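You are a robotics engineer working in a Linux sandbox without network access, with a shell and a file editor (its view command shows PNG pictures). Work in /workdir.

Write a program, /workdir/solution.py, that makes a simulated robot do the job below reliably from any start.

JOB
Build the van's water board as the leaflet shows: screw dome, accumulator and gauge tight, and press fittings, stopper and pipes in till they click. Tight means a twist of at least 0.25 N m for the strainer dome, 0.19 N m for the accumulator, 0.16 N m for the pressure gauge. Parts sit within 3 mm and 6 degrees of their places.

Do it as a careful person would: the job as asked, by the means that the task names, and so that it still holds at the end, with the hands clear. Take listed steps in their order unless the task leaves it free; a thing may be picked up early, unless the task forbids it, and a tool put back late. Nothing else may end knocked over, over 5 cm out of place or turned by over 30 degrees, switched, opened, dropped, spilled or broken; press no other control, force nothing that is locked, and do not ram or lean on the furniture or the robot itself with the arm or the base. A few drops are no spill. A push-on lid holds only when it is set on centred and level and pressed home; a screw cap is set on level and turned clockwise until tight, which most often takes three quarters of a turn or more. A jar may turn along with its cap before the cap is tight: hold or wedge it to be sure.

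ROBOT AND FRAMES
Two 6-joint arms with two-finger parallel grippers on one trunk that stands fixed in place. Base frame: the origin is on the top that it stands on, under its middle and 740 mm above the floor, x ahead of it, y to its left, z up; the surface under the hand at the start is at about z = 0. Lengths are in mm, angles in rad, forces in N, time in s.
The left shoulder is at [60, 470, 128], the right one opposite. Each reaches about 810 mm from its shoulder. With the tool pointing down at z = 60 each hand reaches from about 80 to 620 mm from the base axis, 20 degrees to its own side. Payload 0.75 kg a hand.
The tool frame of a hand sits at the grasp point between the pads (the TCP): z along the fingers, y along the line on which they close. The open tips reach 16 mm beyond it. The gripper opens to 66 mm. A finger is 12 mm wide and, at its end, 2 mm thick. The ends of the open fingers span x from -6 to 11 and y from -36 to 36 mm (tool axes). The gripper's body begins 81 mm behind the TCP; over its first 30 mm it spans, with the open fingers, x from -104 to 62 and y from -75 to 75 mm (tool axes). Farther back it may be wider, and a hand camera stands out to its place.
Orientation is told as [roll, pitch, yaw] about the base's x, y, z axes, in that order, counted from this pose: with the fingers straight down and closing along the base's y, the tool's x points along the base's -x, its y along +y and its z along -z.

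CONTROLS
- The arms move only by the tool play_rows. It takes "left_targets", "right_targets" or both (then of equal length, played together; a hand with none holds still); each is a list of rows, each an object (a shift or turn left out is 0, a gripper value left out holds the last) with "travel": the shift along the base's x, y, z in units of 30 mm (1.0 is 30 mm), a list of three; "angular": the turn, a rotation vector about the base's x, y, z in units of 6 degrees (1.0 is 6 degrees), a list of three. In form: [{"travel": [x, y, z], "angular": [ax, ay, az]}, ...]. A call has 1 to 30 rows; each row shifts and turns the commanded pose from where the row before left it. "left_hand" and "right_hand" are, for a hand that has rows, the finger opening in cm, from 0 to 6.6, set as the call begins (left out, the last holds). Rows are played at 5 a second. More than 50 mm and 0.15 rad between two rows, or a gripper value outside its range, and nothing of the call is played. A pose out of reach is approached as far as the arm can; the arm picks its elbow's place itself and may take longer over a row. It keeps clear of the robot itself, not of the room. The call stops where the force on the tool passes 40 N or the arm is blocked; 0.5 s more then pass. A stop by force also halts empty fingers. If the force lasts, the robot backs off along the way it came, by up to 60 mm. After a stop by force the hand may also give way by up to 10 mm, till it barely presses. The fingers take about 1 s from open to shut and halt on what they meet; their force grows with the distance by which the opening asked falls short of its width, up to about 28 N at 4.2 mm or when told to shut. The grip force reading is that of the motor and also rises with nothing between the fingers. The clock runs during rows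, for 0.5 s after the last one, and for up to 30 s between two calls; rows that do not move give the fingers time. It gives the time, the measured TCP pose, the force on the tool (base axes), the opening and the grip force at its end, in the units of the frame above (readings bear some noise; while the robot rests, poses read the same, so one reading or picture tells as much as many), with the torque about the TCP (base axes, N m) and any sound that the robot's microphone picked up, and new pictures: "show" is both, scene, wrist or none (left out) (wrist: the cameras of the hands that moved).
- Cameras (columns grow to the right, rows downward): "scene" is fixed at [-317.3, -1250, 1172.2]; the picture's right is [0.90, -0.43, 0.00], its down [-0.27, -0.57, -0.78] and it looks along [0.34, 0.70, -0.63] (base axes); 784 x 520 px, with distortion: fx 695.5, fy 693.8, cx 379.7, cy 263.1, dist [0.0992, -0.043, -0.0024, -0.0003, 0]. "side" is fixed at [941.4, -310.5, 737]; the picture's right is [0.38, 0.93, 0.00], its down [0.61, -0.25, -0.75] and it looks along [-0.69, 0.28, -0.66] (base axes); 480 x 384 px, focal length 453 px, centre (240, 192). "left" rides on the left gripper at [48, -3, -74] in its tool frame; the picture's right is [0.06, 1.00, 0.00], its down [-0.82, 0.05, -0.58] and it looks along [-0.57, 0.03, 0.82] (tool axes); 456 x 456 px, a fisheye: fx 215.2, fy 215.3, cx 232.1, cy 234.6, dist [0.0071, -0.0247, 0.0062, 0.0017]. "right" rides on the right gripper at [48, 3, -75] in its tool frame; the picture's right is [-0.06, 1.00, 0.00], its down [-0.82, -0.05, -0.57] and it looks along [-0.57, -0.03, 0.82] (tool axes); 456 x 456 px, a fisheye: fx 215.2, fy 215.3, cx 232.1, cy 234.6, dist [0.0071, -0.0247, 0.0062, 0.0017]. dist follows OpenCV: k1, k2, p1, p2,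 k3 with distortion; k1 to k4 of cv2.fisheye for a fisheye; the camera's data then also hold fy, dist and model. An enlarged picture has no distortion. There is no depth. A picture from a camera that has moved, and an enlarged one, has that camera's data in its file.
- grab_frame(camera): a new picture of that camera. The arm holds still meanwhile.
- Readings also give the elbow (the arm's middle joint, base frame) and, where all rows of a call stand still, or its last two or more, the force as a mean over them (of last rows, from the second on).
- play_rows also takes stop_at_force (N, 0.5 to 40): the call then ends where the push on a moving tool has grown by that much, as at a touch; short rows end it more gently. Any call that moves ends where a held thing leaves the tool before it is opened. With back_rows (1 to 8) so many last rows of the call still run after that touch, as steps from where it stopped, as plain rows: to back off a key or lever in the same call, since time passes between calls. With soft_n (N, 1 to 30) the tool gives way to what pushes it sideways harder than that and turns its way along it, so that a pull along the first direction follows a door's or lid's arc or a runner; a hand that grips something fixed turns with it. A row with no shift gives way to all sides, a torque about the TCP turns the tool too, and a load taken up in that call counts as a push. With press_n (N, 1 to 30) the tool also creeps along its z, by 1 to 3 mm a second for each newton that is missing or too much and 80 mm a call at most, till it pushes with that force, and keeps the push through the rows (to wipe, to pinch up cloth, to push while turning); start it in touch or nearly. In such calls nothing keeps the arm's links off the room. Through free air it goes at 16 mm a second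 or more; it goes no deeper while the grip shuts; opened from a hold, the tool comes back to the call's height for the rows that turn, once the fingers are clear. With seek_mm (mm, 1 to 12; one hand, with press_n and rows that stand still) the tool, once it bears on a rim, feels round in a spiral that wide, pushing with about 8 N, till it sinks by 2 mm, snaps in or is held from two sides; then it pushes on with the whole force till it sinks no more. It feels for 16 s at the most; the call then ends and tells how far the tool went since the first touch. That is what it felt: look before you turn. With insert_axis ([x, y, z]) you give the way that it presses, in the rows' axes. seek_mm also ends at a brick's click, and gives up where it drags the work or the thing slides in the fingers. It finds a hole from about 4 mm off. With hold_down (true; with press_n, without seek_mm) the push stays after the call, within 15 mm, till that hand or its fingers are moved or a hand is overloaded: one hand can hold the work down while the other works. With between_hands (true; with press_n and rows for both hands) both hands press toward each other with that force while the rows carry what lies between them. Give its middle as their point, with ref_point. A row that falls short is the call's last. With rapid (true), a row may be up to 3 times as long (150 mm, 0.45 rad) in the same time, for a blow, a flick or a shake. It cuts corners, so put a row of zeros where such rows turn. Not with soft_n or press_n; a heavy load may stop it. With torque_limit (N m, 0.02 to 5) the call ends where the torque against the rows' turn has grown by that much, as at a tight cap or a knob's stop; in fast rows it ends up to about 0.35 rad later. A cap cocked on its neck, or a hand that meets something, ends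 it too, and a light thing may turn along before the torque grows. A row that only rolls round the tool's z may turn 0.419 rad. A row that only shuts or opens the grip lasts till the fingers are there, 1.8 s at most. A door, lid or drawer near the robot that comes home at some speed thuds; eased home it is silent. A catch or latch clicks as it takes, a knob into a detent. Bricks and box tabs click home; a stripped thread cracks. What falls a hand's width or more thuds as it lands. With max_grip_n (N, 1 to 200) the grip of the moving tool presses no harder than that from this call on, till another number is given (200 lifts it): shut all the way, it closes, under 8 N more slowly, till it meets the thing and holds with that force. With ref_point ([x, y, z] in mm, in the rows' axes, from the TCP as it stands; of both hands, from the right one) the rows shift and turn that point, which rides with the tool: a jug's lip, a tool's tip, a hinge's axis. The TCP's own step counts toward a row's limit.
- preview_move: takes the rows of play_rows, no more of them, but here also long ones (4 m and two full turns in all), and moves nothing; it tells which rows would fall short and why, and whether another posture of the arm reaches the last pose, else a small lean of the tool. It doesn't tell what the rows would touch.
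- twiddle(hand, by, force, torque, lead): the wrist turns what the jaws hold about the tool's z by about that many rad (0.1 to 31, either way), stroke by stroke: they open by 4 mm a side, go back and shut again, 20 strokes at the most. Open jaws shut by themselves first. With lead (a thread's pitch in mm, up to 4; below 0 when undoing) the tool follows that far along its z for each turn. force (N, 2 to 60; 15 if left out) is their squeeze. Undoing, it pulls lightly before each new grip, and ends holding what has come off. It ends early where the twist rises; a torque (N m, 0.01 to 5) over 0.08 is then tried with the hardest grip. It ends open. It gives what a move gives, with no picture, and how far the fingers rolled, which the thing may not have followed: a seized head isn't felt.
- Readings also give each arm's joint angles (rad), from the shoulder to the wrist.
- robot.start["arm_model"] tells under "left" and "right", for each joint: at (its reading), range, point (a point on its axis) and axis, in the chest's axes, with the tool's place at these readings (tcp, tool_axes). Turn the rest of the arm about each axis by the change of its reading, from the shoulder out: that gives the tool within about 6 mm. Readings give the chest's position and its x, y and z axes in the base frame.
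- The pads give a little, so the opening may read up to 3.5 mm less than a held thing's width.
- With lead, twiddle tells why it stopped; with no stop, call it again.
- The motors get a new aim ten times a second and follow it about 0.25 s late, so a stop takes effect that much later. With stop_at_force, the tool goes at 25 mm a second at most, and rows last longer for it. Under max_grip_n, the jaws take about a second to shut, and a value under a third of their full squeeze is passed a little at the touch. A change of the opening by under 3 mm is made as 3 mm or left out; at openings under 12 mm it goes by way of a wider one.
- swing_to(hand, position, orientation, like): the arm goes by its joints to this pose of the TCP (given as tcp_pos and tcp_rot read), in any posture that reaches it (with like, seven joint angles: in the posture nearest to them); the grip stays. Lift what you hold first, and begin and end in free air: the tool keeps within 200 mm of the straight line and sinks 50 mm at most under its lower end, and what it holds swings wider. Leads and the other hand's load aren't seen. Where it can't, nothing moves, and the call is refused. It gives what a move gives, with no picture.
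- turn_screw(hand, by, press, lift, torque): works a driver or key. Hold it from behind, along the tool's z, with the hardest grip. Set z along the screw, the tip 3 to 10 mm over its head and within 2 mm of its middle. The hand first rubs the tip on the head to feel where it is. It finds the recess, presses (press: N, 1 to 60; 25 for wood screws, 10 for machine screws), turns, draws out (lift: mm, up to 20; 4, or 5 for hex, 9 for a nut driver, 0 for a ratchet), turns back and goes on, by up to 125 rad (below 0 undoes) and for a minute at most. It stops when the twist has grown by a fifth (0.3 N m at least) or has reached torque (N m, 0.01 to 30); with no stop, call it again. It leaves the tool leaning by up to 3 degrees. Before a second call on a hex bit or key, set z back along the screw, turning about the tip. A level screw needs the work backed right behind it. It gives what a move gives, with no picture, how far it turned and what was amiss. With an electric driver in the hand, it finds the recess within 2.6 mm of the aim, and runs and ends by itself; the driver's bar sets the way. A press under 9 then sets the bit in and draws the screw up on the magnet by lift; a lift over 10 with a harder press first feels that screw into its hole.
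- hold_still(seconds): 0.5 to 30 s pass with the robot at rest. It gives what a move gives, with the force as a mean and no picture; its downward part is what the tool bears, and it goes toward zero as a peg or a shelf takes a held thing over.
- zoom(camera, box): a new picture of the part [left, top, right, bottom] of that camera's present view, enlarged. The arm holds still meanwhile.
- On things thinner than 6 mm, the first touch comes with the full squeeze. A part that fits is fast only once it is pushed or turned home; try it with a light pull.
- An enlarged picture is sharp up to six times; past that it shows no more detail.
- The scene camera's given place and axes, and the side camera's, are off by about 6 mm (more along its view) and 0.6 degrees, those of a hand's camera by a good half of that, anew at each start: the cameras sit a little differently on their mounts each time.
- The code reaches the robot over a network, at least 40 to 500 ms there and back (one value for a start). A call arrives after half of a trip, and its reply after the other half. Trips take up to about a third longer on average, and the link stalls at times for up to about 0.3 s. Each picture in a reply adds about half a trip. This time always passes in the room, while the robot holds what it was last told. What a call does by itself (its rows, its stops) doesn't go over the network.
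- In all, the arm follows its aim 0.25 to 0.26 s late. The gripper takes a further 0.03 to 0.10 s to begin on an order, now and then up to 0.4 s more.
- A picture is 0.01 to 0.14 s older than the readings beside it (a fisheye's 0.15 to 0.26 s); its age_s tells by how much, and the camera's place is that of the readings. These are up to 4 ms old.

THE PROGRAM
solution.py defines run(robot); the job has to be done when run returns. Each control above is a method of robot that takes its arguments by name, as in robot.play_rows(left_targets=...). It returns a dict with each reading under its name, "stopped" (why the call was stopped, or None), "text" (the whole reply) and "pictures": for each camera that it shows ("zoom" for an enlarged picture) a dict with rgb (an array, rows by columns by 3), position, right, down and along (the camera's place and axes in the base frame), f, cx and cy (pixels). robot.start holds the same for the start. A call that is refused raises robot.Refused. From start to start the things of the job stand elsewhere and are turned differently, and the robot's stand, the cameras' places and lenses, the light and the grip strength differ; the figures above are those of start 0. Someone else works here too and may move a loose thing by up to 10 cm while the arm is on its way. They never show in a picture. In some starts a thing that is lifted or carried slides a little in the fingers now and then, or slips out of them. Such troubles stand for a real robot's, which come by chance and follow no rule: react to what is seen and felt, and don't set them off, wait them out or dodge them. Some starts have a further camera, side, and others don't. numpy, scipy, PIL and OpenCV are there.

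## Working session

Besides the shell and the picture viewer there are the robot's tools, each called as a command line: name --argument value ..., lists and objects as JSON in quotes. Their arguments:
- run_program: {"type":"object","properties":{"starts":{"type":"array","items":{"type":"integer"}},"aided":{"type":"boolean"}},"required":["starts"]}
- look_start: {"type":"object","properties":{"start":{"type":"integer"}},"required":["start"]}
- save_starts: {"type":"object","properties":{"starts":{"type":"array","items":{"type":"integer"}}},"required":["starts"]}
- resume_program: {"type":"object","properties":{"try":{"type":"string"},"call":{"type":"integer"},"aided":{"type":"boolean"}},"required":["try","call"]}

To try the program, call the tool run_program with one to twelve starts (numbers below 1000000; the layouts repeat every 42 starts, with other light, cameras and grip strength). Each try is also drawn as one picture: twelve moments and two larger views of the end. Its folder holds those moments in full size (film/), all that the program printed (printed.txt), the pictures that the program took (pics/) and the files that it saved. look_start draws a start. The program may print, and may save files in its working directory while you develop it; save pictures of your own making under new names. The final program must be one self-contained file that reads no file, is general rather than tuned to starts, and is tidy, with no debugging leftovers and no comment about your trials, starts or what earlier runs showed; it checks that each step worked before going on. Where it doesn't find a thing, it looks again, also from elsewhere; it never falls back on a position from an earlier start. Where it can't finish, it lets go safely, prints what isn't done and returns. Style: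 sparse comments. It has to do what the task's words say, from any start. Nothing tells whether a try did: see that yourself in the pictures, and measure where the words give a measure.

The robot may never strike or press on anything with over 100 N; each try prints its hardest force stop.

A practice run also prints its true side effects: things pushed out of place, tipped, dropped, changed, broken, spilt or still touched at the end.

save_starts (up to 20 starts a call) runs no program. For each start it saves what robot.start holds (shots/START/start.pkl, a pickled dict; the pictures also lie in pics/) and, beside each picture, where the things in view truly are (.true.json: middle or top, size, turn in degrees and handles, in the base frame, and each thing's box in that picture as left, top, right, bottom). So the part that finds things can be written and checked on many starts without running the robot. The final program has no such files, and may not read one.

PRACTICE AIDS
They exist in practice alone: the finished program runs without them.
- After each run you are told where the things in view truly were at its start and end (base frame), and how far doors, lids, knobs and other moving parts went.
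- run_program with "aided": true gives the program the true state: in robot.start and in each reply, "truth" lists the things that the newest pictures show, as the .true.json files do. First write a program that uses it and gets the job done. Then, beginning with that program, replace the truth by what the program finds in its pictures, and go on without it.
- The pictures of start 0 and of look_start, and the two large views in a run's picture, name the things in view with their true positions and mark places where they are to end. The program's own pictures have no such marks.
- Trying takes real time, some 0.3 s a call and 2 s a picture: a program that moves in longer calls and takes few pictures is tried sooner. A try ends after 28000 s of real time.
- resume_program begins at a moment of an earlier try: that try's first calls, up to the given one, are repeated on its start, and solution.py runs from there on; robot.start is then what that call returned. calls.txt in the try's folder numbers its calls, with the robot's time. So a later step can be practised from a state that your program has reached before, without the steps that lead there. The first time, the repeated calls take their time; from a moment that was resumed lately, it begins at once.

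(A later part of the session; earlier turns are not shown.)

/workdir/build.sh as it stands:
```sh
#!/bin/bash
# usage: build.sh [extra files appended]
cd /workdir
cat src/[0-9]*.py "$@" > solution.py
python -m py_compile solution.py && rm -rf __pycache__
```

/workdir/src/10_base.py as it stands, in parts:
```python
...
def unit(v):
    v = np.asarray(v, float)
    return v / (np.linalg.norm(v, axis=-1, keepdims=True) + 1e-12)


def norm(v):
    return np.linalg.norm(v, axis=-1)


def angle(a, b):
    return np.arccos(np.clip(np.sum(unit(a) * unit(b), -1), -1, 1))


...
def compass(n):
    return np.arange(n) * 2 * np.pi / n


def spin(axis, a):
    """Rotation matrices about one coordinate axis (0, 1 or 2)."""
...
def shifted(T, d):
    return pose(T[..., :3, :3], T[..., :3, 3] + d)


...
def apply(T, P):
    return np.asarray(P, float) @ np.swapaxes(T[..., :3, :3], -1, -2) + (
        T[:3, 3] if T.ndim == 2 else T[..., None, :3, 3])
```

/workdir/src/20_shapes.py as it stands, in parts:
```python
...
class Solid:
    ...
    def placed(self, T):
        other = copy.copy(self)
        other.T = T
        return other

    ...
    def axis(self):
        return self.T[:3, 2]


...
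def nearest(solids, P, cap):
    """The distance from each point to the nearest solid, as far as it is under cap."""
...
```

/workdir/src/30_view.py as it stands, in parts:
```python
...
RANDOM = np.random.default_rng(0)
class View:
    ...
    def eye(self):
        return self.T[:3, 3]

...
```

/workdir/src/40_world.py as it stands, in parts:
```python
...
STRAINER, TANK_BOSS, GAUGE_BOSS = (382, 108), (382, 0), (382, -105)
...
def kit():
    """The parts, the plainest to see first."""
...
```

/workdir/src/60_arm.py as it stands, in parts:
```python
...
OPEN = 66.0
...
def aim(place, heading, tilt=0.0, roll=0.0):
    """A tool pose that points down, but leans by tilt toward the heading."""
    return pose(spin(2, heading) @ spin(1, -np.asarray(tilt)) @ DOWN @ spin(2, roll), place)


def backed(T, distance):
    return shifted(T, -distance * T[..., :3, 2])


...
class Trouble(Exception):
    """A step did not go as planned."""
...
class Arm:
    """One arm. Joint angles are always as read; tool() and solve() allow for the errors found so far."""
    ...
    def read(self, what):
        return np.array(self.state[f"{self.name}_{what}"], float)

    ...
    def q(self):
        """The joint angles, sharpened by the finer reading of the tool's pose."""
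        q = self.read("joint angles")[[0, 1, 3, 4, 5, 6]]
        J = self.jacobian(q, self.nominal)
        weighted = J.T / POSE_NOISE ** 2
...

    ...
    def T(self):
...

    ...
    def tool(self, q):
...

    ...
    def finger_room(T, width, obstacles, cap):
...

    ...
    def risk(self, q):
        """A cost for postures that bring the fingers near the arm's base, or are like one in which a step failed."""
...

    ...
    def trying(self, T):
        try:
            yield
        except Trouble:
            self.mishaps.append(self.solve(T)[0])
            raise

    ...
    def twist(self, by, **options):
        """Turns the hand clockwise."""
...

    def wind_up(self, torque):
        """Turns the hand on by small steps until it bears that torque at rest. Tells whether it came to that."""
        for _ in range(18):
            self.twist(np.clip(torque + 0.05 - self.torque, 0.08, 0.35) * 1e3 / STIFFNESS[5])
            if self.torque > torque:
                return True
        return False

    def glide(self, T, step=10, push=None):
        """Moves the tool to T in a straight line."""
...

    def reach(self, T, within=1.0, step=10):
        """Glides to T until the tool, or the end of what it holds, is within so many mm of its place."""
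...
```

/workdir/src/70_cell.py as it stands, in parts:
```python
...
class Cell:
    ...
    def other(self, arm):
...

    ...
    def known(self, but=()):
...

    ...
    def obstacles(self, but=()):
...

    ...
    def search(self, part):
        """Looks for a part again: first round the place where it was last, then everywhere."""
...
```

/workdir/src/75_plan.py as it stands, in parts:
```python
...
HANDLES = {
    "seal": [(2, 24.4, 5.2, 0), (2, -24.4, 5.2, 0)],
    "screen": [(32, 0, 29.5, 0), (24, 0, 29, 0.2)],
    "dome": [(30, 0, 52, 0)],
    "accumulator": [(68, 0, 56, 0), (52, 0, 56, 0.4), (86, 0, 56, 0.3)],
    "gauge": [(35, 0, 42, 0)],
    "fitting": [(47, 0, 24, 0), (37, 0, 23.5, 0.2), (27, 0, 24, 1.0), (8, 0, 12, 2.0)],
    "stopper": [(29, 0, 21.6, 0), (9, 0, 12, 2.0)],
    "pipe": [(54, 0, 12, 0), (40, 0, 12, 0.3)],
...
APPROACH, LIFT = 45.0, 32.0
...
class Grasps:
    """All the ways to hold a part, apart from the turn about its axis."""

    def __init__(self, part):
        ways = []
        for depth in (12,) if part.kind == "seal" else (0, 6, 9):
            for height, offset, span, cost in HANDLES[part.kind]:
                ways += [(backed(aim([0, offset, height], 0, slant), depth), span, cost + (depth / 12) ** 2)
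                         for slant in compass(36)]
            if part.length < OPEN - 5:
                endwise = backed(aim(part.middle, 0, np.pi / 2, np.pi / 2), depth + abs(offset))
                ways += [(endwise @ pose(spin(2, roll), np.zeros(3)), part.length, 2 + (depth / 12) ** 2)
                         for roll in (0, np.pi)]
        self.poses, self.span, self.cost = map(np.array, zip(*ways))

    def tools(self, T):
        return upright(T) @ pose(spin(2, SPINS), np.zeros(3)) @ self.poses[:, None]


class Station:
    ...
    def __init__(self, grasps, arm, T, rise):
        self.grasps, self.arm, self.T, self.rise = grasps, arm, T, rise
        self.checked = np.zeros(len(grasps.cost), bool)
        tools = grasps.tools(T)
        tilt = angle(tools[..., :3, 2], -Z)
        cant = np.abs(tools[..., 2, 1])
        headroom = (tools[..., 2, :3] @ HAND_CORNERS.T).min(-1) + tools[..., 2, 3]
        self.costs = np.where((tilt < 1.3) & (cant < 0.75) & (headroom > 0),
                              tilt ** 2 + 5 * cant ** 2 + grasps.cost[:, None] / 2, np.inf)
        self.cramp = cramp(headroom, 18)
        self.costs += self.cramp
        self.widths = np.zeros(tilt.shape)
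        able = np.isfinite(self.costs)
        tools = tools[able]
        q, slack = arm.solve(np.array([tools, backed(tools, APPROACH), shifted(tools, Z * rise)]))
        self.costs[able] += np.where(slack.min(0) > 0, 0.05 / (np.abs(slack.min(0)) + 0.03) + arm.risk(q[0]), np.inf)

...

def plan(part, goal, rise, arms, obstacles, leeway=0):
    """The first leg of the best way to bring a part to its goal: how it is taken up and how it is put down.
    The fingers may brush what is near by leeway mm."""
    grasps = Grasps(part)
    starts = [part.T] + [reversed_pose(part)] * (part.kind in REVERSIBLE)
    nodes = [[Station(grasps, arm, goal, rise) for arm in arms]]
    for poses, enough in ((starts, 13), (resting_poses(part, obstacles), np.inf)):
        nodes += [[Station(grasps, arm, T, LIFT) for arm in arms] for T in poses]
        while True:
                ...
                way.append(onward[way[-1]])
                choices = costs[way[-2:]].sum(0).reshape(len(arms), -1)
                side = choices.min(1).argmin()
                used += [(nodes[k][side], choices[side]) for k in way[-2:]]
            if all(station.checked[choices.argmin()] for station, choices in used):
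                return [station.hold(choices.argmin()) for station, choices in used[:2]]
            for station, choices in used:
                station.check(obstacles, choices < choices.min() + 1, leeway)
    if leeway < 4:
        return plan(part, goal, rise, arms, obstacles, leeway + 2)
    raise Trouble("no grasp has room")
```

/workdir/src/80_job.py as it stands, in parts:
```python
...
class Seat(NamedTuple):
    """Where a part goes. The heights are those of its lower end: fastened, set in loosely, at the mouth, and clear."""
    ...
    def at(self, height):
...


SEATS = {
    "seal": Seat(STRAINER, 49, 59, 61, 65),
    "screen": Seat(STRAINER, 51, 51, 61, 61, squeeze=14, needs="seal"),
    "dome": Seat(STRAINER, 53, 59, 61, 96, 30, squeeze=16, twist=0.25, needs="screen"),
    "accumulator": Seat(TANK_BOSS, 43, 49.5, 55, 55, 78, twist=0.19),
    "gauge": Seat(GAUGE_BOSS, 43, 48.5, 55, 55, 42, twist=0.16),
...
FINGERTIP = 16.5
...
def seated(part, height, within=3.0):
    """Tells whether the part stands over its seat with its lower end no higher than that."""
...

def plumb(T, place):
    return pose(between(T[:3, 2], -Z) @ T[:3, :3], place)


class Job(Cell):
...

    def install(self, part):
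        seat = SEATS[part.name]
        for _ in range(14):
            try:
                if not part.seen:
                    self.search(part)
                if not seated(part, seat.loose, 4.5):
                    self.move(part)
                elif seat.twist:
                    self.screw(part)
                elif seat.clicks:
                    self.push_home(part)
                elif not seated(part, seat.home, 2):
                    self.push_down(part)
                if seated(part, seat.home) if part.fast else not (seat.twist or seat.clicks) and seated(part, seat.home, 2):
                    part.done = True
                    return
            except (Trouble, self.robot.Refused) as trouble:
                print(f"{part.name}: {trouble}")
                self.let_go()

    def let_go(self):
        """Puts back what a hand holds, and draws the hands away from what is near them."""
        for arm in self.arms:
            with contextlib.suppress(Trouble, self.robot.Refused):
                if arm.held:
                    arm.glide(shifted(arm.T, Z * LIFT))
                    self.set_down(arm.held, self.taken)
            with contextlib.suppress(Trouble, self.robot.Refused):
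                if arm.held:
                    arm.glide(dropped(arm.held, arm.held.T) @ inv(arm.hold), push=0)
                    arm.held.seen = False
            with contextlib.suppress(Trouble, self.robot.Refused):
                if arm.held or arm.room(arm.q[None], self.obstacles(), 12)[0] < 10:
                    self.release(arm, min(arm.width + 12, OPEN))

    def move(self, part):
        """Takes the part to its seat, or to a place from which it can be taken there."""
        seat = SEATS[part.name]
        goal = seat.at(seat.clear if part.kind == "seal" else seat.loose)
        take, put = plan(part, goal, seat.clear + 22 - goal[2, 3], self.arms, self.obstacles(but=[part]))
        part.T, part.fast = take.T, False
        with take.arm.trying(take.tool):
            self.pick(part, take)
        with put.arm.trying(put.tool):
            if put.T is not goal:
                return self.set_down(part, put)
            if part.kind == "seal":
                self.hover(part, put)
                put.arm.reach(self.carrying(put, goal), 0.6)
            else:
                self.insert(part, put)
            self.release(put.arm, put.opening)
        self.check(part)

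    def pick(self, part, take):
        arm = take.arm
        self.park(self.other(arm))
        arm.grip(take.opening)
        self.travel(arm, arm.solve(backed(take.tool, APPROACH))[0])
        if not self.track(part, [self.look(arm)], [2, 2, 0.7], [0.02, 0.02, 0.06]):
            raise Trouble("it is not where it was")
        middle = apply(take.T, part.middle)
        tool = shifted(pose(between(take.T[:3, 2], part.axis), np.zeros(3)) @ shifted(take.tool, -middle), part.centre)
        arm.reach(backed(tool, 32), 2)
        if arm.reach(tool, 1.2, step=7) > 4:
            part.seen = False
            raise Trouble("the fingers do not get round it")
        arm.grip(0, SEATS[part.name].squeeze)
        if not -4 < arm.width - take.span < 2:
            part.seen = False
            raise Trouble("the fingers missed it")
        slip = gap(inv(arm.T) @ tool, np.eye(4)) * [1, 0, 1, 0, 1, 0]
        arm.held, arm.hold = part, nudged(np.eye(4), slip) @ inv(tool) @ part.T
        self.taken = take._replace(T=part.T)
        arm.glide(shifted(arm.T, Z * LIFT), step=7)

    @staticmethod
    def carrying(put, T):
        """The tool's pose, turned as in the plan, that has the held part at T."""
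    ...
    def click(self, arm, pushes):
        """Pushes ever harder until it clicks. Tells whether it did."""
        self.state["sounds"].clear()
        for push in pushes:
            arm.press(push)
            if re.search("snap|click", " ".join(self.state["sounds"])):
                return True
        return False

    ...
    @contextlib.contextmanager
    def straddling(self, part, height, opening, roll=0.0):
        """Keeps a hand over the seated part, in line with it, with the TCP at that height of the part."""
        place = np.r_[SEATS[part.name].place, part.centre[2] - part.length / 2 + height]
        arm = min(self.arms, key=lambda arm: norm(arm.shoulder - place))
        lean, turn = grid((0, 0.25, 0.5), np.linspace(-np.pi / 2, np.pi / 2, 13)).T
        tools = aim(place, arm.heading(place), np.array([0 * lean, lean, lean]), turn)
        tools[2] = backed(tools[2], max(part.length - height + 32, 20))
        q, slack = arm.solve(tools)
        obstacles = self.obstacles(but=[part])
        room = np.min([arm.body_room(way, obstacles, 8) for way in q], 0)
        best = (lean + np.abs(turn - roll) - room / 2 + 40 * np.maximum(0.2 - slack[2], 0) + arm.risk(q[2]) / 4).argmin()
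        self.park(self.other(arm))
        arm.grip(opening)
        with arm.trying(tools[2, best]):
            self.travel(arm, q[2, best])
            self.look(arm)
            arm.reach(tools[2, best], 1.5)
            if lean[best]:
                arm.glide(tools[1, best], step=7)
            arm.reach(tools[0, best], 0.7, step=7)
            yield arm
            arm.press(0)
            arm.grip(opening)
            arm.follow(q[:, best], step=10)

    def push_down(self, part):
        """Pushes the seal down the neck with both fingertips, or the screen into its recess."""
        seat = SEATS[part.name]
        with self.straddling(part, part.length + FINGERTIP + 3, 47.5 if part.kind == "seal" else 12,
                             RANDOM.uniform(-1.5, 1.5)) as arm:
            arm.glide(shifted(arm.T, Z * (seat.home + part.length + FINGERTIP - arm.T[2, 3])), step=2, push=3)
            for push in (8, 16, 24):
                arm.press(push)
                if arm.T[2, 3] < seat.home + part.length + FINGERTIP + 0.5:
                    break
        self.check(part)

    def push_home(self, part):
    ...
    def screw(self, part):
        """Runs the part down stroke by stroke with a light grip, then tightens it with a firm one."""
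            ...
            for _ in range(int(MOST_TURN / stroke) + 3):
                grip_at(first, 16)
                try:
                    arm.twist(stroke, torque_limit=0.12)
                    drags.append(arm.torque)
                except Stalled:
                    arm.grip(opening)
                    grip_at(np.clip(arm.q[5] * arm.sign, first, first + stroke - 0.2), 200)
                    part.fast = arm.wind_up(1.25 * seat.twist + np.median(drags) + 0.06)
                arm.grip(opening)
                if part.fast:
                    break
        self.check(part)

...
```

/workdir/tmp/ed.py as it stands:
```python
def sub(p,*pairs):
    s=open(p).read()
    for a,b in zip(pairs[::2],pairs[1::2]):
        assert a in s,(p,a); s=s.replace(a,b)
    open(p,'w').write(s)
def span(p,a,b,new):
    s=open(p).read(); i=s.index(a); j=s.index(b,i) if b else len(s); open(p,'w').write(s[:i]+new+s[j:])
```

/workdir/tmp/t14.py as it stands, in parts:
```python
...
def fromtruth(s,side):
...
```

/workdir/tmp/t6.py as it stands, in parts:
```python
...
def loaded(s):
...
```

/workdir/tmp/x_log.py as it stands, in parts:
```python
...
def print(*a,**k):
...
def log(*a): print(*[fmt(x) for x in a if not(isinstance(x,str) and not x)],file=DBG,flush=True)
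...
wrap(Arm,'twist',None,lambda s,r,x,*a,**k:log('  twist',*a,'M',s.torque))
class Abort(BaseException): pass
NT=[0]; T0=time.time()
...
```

```bash
cd /workdir && python - <<'E'
exec(open('tmp/ed.py').read())
sub('src/75_plan.py','(12,) if part.kind == "seal"','(12, 14) if part.kind == "seal"',
'"stopper": [(29, 0, 21.6, 0), (9, 0, 12, 2.0)]','"stopper": [(29, 0, 21.6, 0), (24, 0, 21.6, 0.4), (8, 0, 12, 2.0)]',
'''        self.poses, self.span, self.cost = map(np.array, zip(*ways))
''','''        poses, span, cost = map(np.array, zip(*ways))
        snug = np.min([Arm.finger_room(shifted(poses, Z * miss), span + 3, [part.placed(np.eye(4))], 1)
                       for miss in (-2.5, 2.5)], 0) > 0
        self.poses, self.span, self.cost = poses[snug], span[snug], cost[snug]
''','(headroom > 0)','(headroom > -1.5)',
'''def plan(part''','''def way_out(part, neighbours):
    """The direction in which a part is lifted: straight up, unless that takes a neighbour along."""
    ways = np.r_[[Z], *(spin(2, compass(12)) @ spin(1, lean) @ Z for lean in (0.5, 0.8, 1.1))]
    swept = apply(part.T, part.shell) + ways[:, None, None] * np.linspace(5, LIFT, 6)[:, None, None]
    overlap = -nearest(neighbours, swept, 1).min(2).clip(None, 0).mean(1)
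    return ways[(overlap + 2 * angle(ways, Z)).argmin()]


def plan(part''')
sub('src/60_arm.py','range(18)','range(24)','torque + 0.05 - self.torque, 0.08, 0.35','torque - self.torque, 0.1, 0.3')
sub('src/80_job.py','1.25 * seat.twist + np.median(drags) + 0.06','1.5 * seat.twist + np.median(drags) + 0.14',
'''        arm.glide(shifted(arm.T, Z * LIFT), step=7)
''','''        loose = [other for other in self.known(but=[part]) if not other.done]
        arm.glide(shifted(arm.T, LIFT * way_out(part, loose)), step=7)
''',
'''                put.arm.reach(self.carrying(put, goal), 0.6)
''','''                tool = self.carrying(put, goal)
                put.arm.reach(shifted(tool, Z * (seat.mouth + FINGERTIP + 2.5 - tool[2, 3])), 0.7)
''',
'''        with self.straddling(part, part.length + FINGERTIP + 3, 47.5 if part.kind == "seal" else 12,
                             RANDOM.uniform(-1.5, 1.5)) as arm:''','''        height = part.length + FINGERTIP + 3 + part.radius * norm(part.axis[:2])
        across = unit(part.axis[:2] + RANDOM.normal(0, 0.03, 2))
        with self.straddling(part, height, 47.5 if part.kind == "seal" else 12, across) as arm:''',
'opening, roll=0.0):','opening, across=(0, 0)):',
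'''with the TCP at that height of the part."""''','''with the TCP at that height of the part.
        across: the line on which the fingers should stand."""''',
'''        best = (lean + np.abs(turn - roll) - room / 2 + 40 * np.maximum(0.2 - slack[2], 0) + arm.risk(q[2]) / 4).argmin()
''','''        best = (lean + np.abs(turn) - 12 * np.abs(tools[0, :, :2, 1] @ across) - room / 2
                + 40 * np.maximum(0.2 - slack[2], 0) + arm.risk(q[2]) / 4).argmin()
''')
span('src/80_job.py','    def install(','    def let_go(','''    def install(self, part):
        seat = SEATS[part.name]
        pushes = 0
        for _ in range(16):
            try:
                if not part.seen:
                    self.search(part)
                if not seated(part, seat.loose, 9 if part.kind == "seal" else 4.5) or pushes == 3:
                    pushes = 0
                    self.move(part)
                elif seat.twist:
                    self.screw(part)
                elif seat.clicks:
                    self.push_home(part)
                elif not seated(part, seat.home, 2):
                    pushes += 1
                    self.push_down(part)
                if seated(part, seat.home) if part.fast else not (seat.twist or seat.clicks) and seated(part, seat.home, 2):
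                    part.done = True
                    return
            except (Trouble, self.robot.Refused) as trouble:
                print(f"{part.name}: {trouble}")
                self.let_go()

''')
sub('src/80_job.py','Seat(STRAINER, 49, 59, 61, 65)','Seat(STRAINER, 49, 56, 61, 65)',
'''        take, put = plan(part, goal, seat.clear + 22 - goal[2, 3], self.arms, self.obstacles(but=[part]))
''','''        leg = plan(part, goal, seat.clear + 22 - goal[2, 3], self.arms, self.obstacles(but=[part]))
        if not leg:
            part.seen = False
            raise Trouble("no grasp has room")
        take, put = leg
''')
sub('src/75_plan.py','''    if leeway < 4:
        return plan(part, goal, rise, arms, obstacles, leeway + 2)
    raise Trouble("no grasp has room")''','''    return plan(part, goal, rise, arms, obstacles, leeway + 2) if leeway < 4 else None''')
sub('tmp/t14.py','except Trouble:','except TypeError:')
sub('tmp/x_log.py','class Abort','''def yaws(s): return [(t['name'][:9],t['yaw']) for t in s.robot.grab_frame(camera=s.name).get('truth',[]) if norm(np.array(t['centre'][:2])-s.T[:2,3]+[0,s.errors[10]])<30 and re.search('r dome|accu|gauge',t['name'])]
_wu=Arm.wind_up
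def wind_up(s,m):
    if 'truth' not in s.robot.start: return _wu(s,m)
    log('WIND',m,yaws(s),np.degrees(s.q[5])); r=_wu(s,m); log('WIND',r,yaws(s),np.degrees(s.q[5]))
    if r:
        for _ in range(4): s.twist(.005)
        log('WIND+',yaws(s),np.degrees(s.q[5]))
    return r
Arm.wind_up=wind_up
class Abort''')
E
sed -n '/^def nearest/,/^$/p' src/20_shapes.py; cat > tmp/t17.py <<'E'
from t14 import *
for p in kit()[:4]+kit()[6:7]+kit()[9:]:
    g=Grasps(p); print(p.name,dict(zip(*np.unique(g.span,return_counts=True))))
for s in range(42):
    c=fromtruth(s,90) if s!=8 else loaded(8)[0]
    for n in SEATS:
        p=c.parts[n]; w=way_out(p,[o for o in c.known([p]) if not o.done]); p.done=True
        if w[2]<1: print(s,n,w)
c=loaded(8)[0]; p=c.parts['seal']; p.T=at([128,85,0]); A,B=plan(p,SEATS['seal'].at(65),22,c.arms,c.obstacles([p])); print(A.tool,last)
E
python tmp/t17.py | sed 's/np.float64//g;s/np.int64//g'; python tmp/t14.py 90 0 2 4 11 16 17 22 39
```

```text
def nearest(solids, P, cap):
    """The distance from each point to the nearest solid, as far as it is under cap."""
    flat = P.reshape(-1, 3)
    x, y, z = np.ascontiguousarray(flat.T)
    distance = np.full(len(flat), float(cap))
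    lowest, highest = np.array([(v.min(), v.max()) for v in (x, y, z)]).T
    for solid in solids:
        corners = apply(solid.T, solid.points)
        low, high = corners.min(0) - cap, corners.max(0) + cap
        if (low < highest).all() and (high > lowest).all():
            near = np.flatnonzero((z < high[2]) & (z > low[2]) & (x > low[0]) & (x < high[0])
                                  & (y > low[1]) & (y < high[1]))
            local = (flat[near] - solid.T[:3, 3]) @ solid.T[:3, :3]
            distance[near] = np.minimum(distance[near], solid.distance(local))
    return distance.reshape(P.shape[:-1])

accumulator {(56): (324)}
seal {(5.2): (8)}
screen {(29.0): (108), (29.5): (108)}
blue fitting {(12.0): (4), (23.5): (108), (24.0): (216)}
blue pipe {(12): (216)}
gauge {(42.0): (108)}
stopper {(12.0): (4), (21.6): (216)}
dome {(52.0): (108)}
2 seal [0.48 0.   0.88]
8 seal [-0.89  0.    0.45]
22 seal [0.24 0.42 0.88]
24 seal [0.42 0.24 0.88]
0 seal -- 0s; red fitting 14 s24 1s; stopper 16 s22 2s
2 seal -- 0s; blue fitting 17 s12 2s
4 seal -- 0s; stopper 15 s12 7s
11 seal -- 0s; green fitting 14 s12 1s
16 seal -- 0s; blue fitting 16 s12 1s; stopper 18 s22 2s
17 seal -- 0s
22 seal -- 0s; stopper 15 s22 2s
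39 seal -- 0s; stopper 14 s22 2sTraceback (most recent call last):
  File "/workdir/tmp/t17.py", line 9, in <module>
    c=loaded(8)[0]; p=c.parts['seal']; p.T=at([128,85,0]); A,B=plan(p,SEATS['seal'].at(65),22,c.arms,c.obstacles([p])); print(A.tool,last)
                                                           ^^^
TypeError: cannot unpack non-iterable NoneType object
```

```bash
cd /workdir && python - <<'E'
exec(open('tmp/ed.py').read())
span('src/75_plan.py','''            for height, offset, span, cost in HANDLES''','    def tools(','''            for height, offset, span, cost in HANDLES[part.kind]:
                tools = backed(aim([0, offset, height], 0, compass(36)), depth)
                gaps = Arm.finger_room(shifted(tools, 2 * Z), span + 3, [part.placed(np.eye(4))], 1)
                ways += [(tool, span, cost + (depth / 12) ** 2) for tool in tools[gaps > -abs(offset)]]
            if part.length < OPEN - 5:
                tools = backed(aim(part.middle, 0, np.pi / 2, [-np.pi / 2, np.pi / 2]), depth + abs(offset))
                ways += [(tool, part.length, 2 + (depth / 12) ** 2) for tool in tools]
        self.poses, self.span, self.cost = map(np.array, zip(*ways))

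''')
sub('src/75_plan.py','(8, 0, 12, 2.0)','(4, 0, 12, 2.0)','"""All the ways to hold a part, apart','"""All the ways to hold a part, by its sides or by its ends, apart')
E
python tmp/t17.py | sed 's/np.float64//g;s/np.int64//g'; (python tmp/t14.py 90 >tmp/o1 & python tmp/t14.py 270 >tmp/o2; wait; cat tmp/o1 tmp/o2 | grep -E -- "--| (1[6-9]|[2-9][0-9]) s")
```

```text
accumulator {(56): (324)}
seal {(4.0): (4), (5.2): (144)}
screen {(29.0): (108), (29.5): (108), (44.0): (6)}
blue fitting {(12.0): (39), (23.5): (108), (24.0): (216), (60.0): (6)}
blue pipe {(12): (216)}
gauge {(42.0): (108), (46.0): (6)}
stopper {(12.0): (40), (21.6): (216), (36.0): (6)}
dome {(49.3): (6), (52.0): (108)}
2 seal [0.48 0.   0.88]
8 seal [-0.89  0.    0.45]
22 seal [0.24 0.42 0.88]
24 seal [0.42 0.24 0.88]
[[ -0.97  -0.26  -0.   134.32]
 [ -0.26   0.97   0.    61.43]
 [  0.     0.    -1.    16.  ]
 [  0.     0.     0.     1.  ]] [((6.2628984451293945), 3)]
0 stopper 16 s22 2s
16 blue fitting 14 s12 1s; stopper 17 s12 3s
0 stopper 21 s12 3s
16 blue fitting 16 s60 2s; stopper 17 s12 3s
```

```bash
cd /workdir && python - <<'E'
exec(open('tmp/ed.py').read())
sub('src/80_job.py','''            if re.search("snap|click",''','''            if push > 20 and re.search("snap|click",''',
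'''                if arm.held:
                    arm.glide(shifted(arm.T, Z * LIFT))''','''                if arm.held and not set_in(arm.held):
                    arm.glide(shifted(arm.T, Z * LIFT))''',
'''                if arm.held:
                    arm.glide(dropped''','''                if arm.held and not set_in(arm.held):
                    arm.glide(dropped''',
'not seated(part, seat.loose, 9 if part.kind == "seal" else 4.5) or','not set_in(part) or',
'''def plumb(''','''def set_in(part):
    return seated(part, SEATS[part.name].loose, 9 if part.kind == "seal" else 4.5)


def plumb(''')
E
./build.sh tmp/x_log.py
```

```text
(no output)
```

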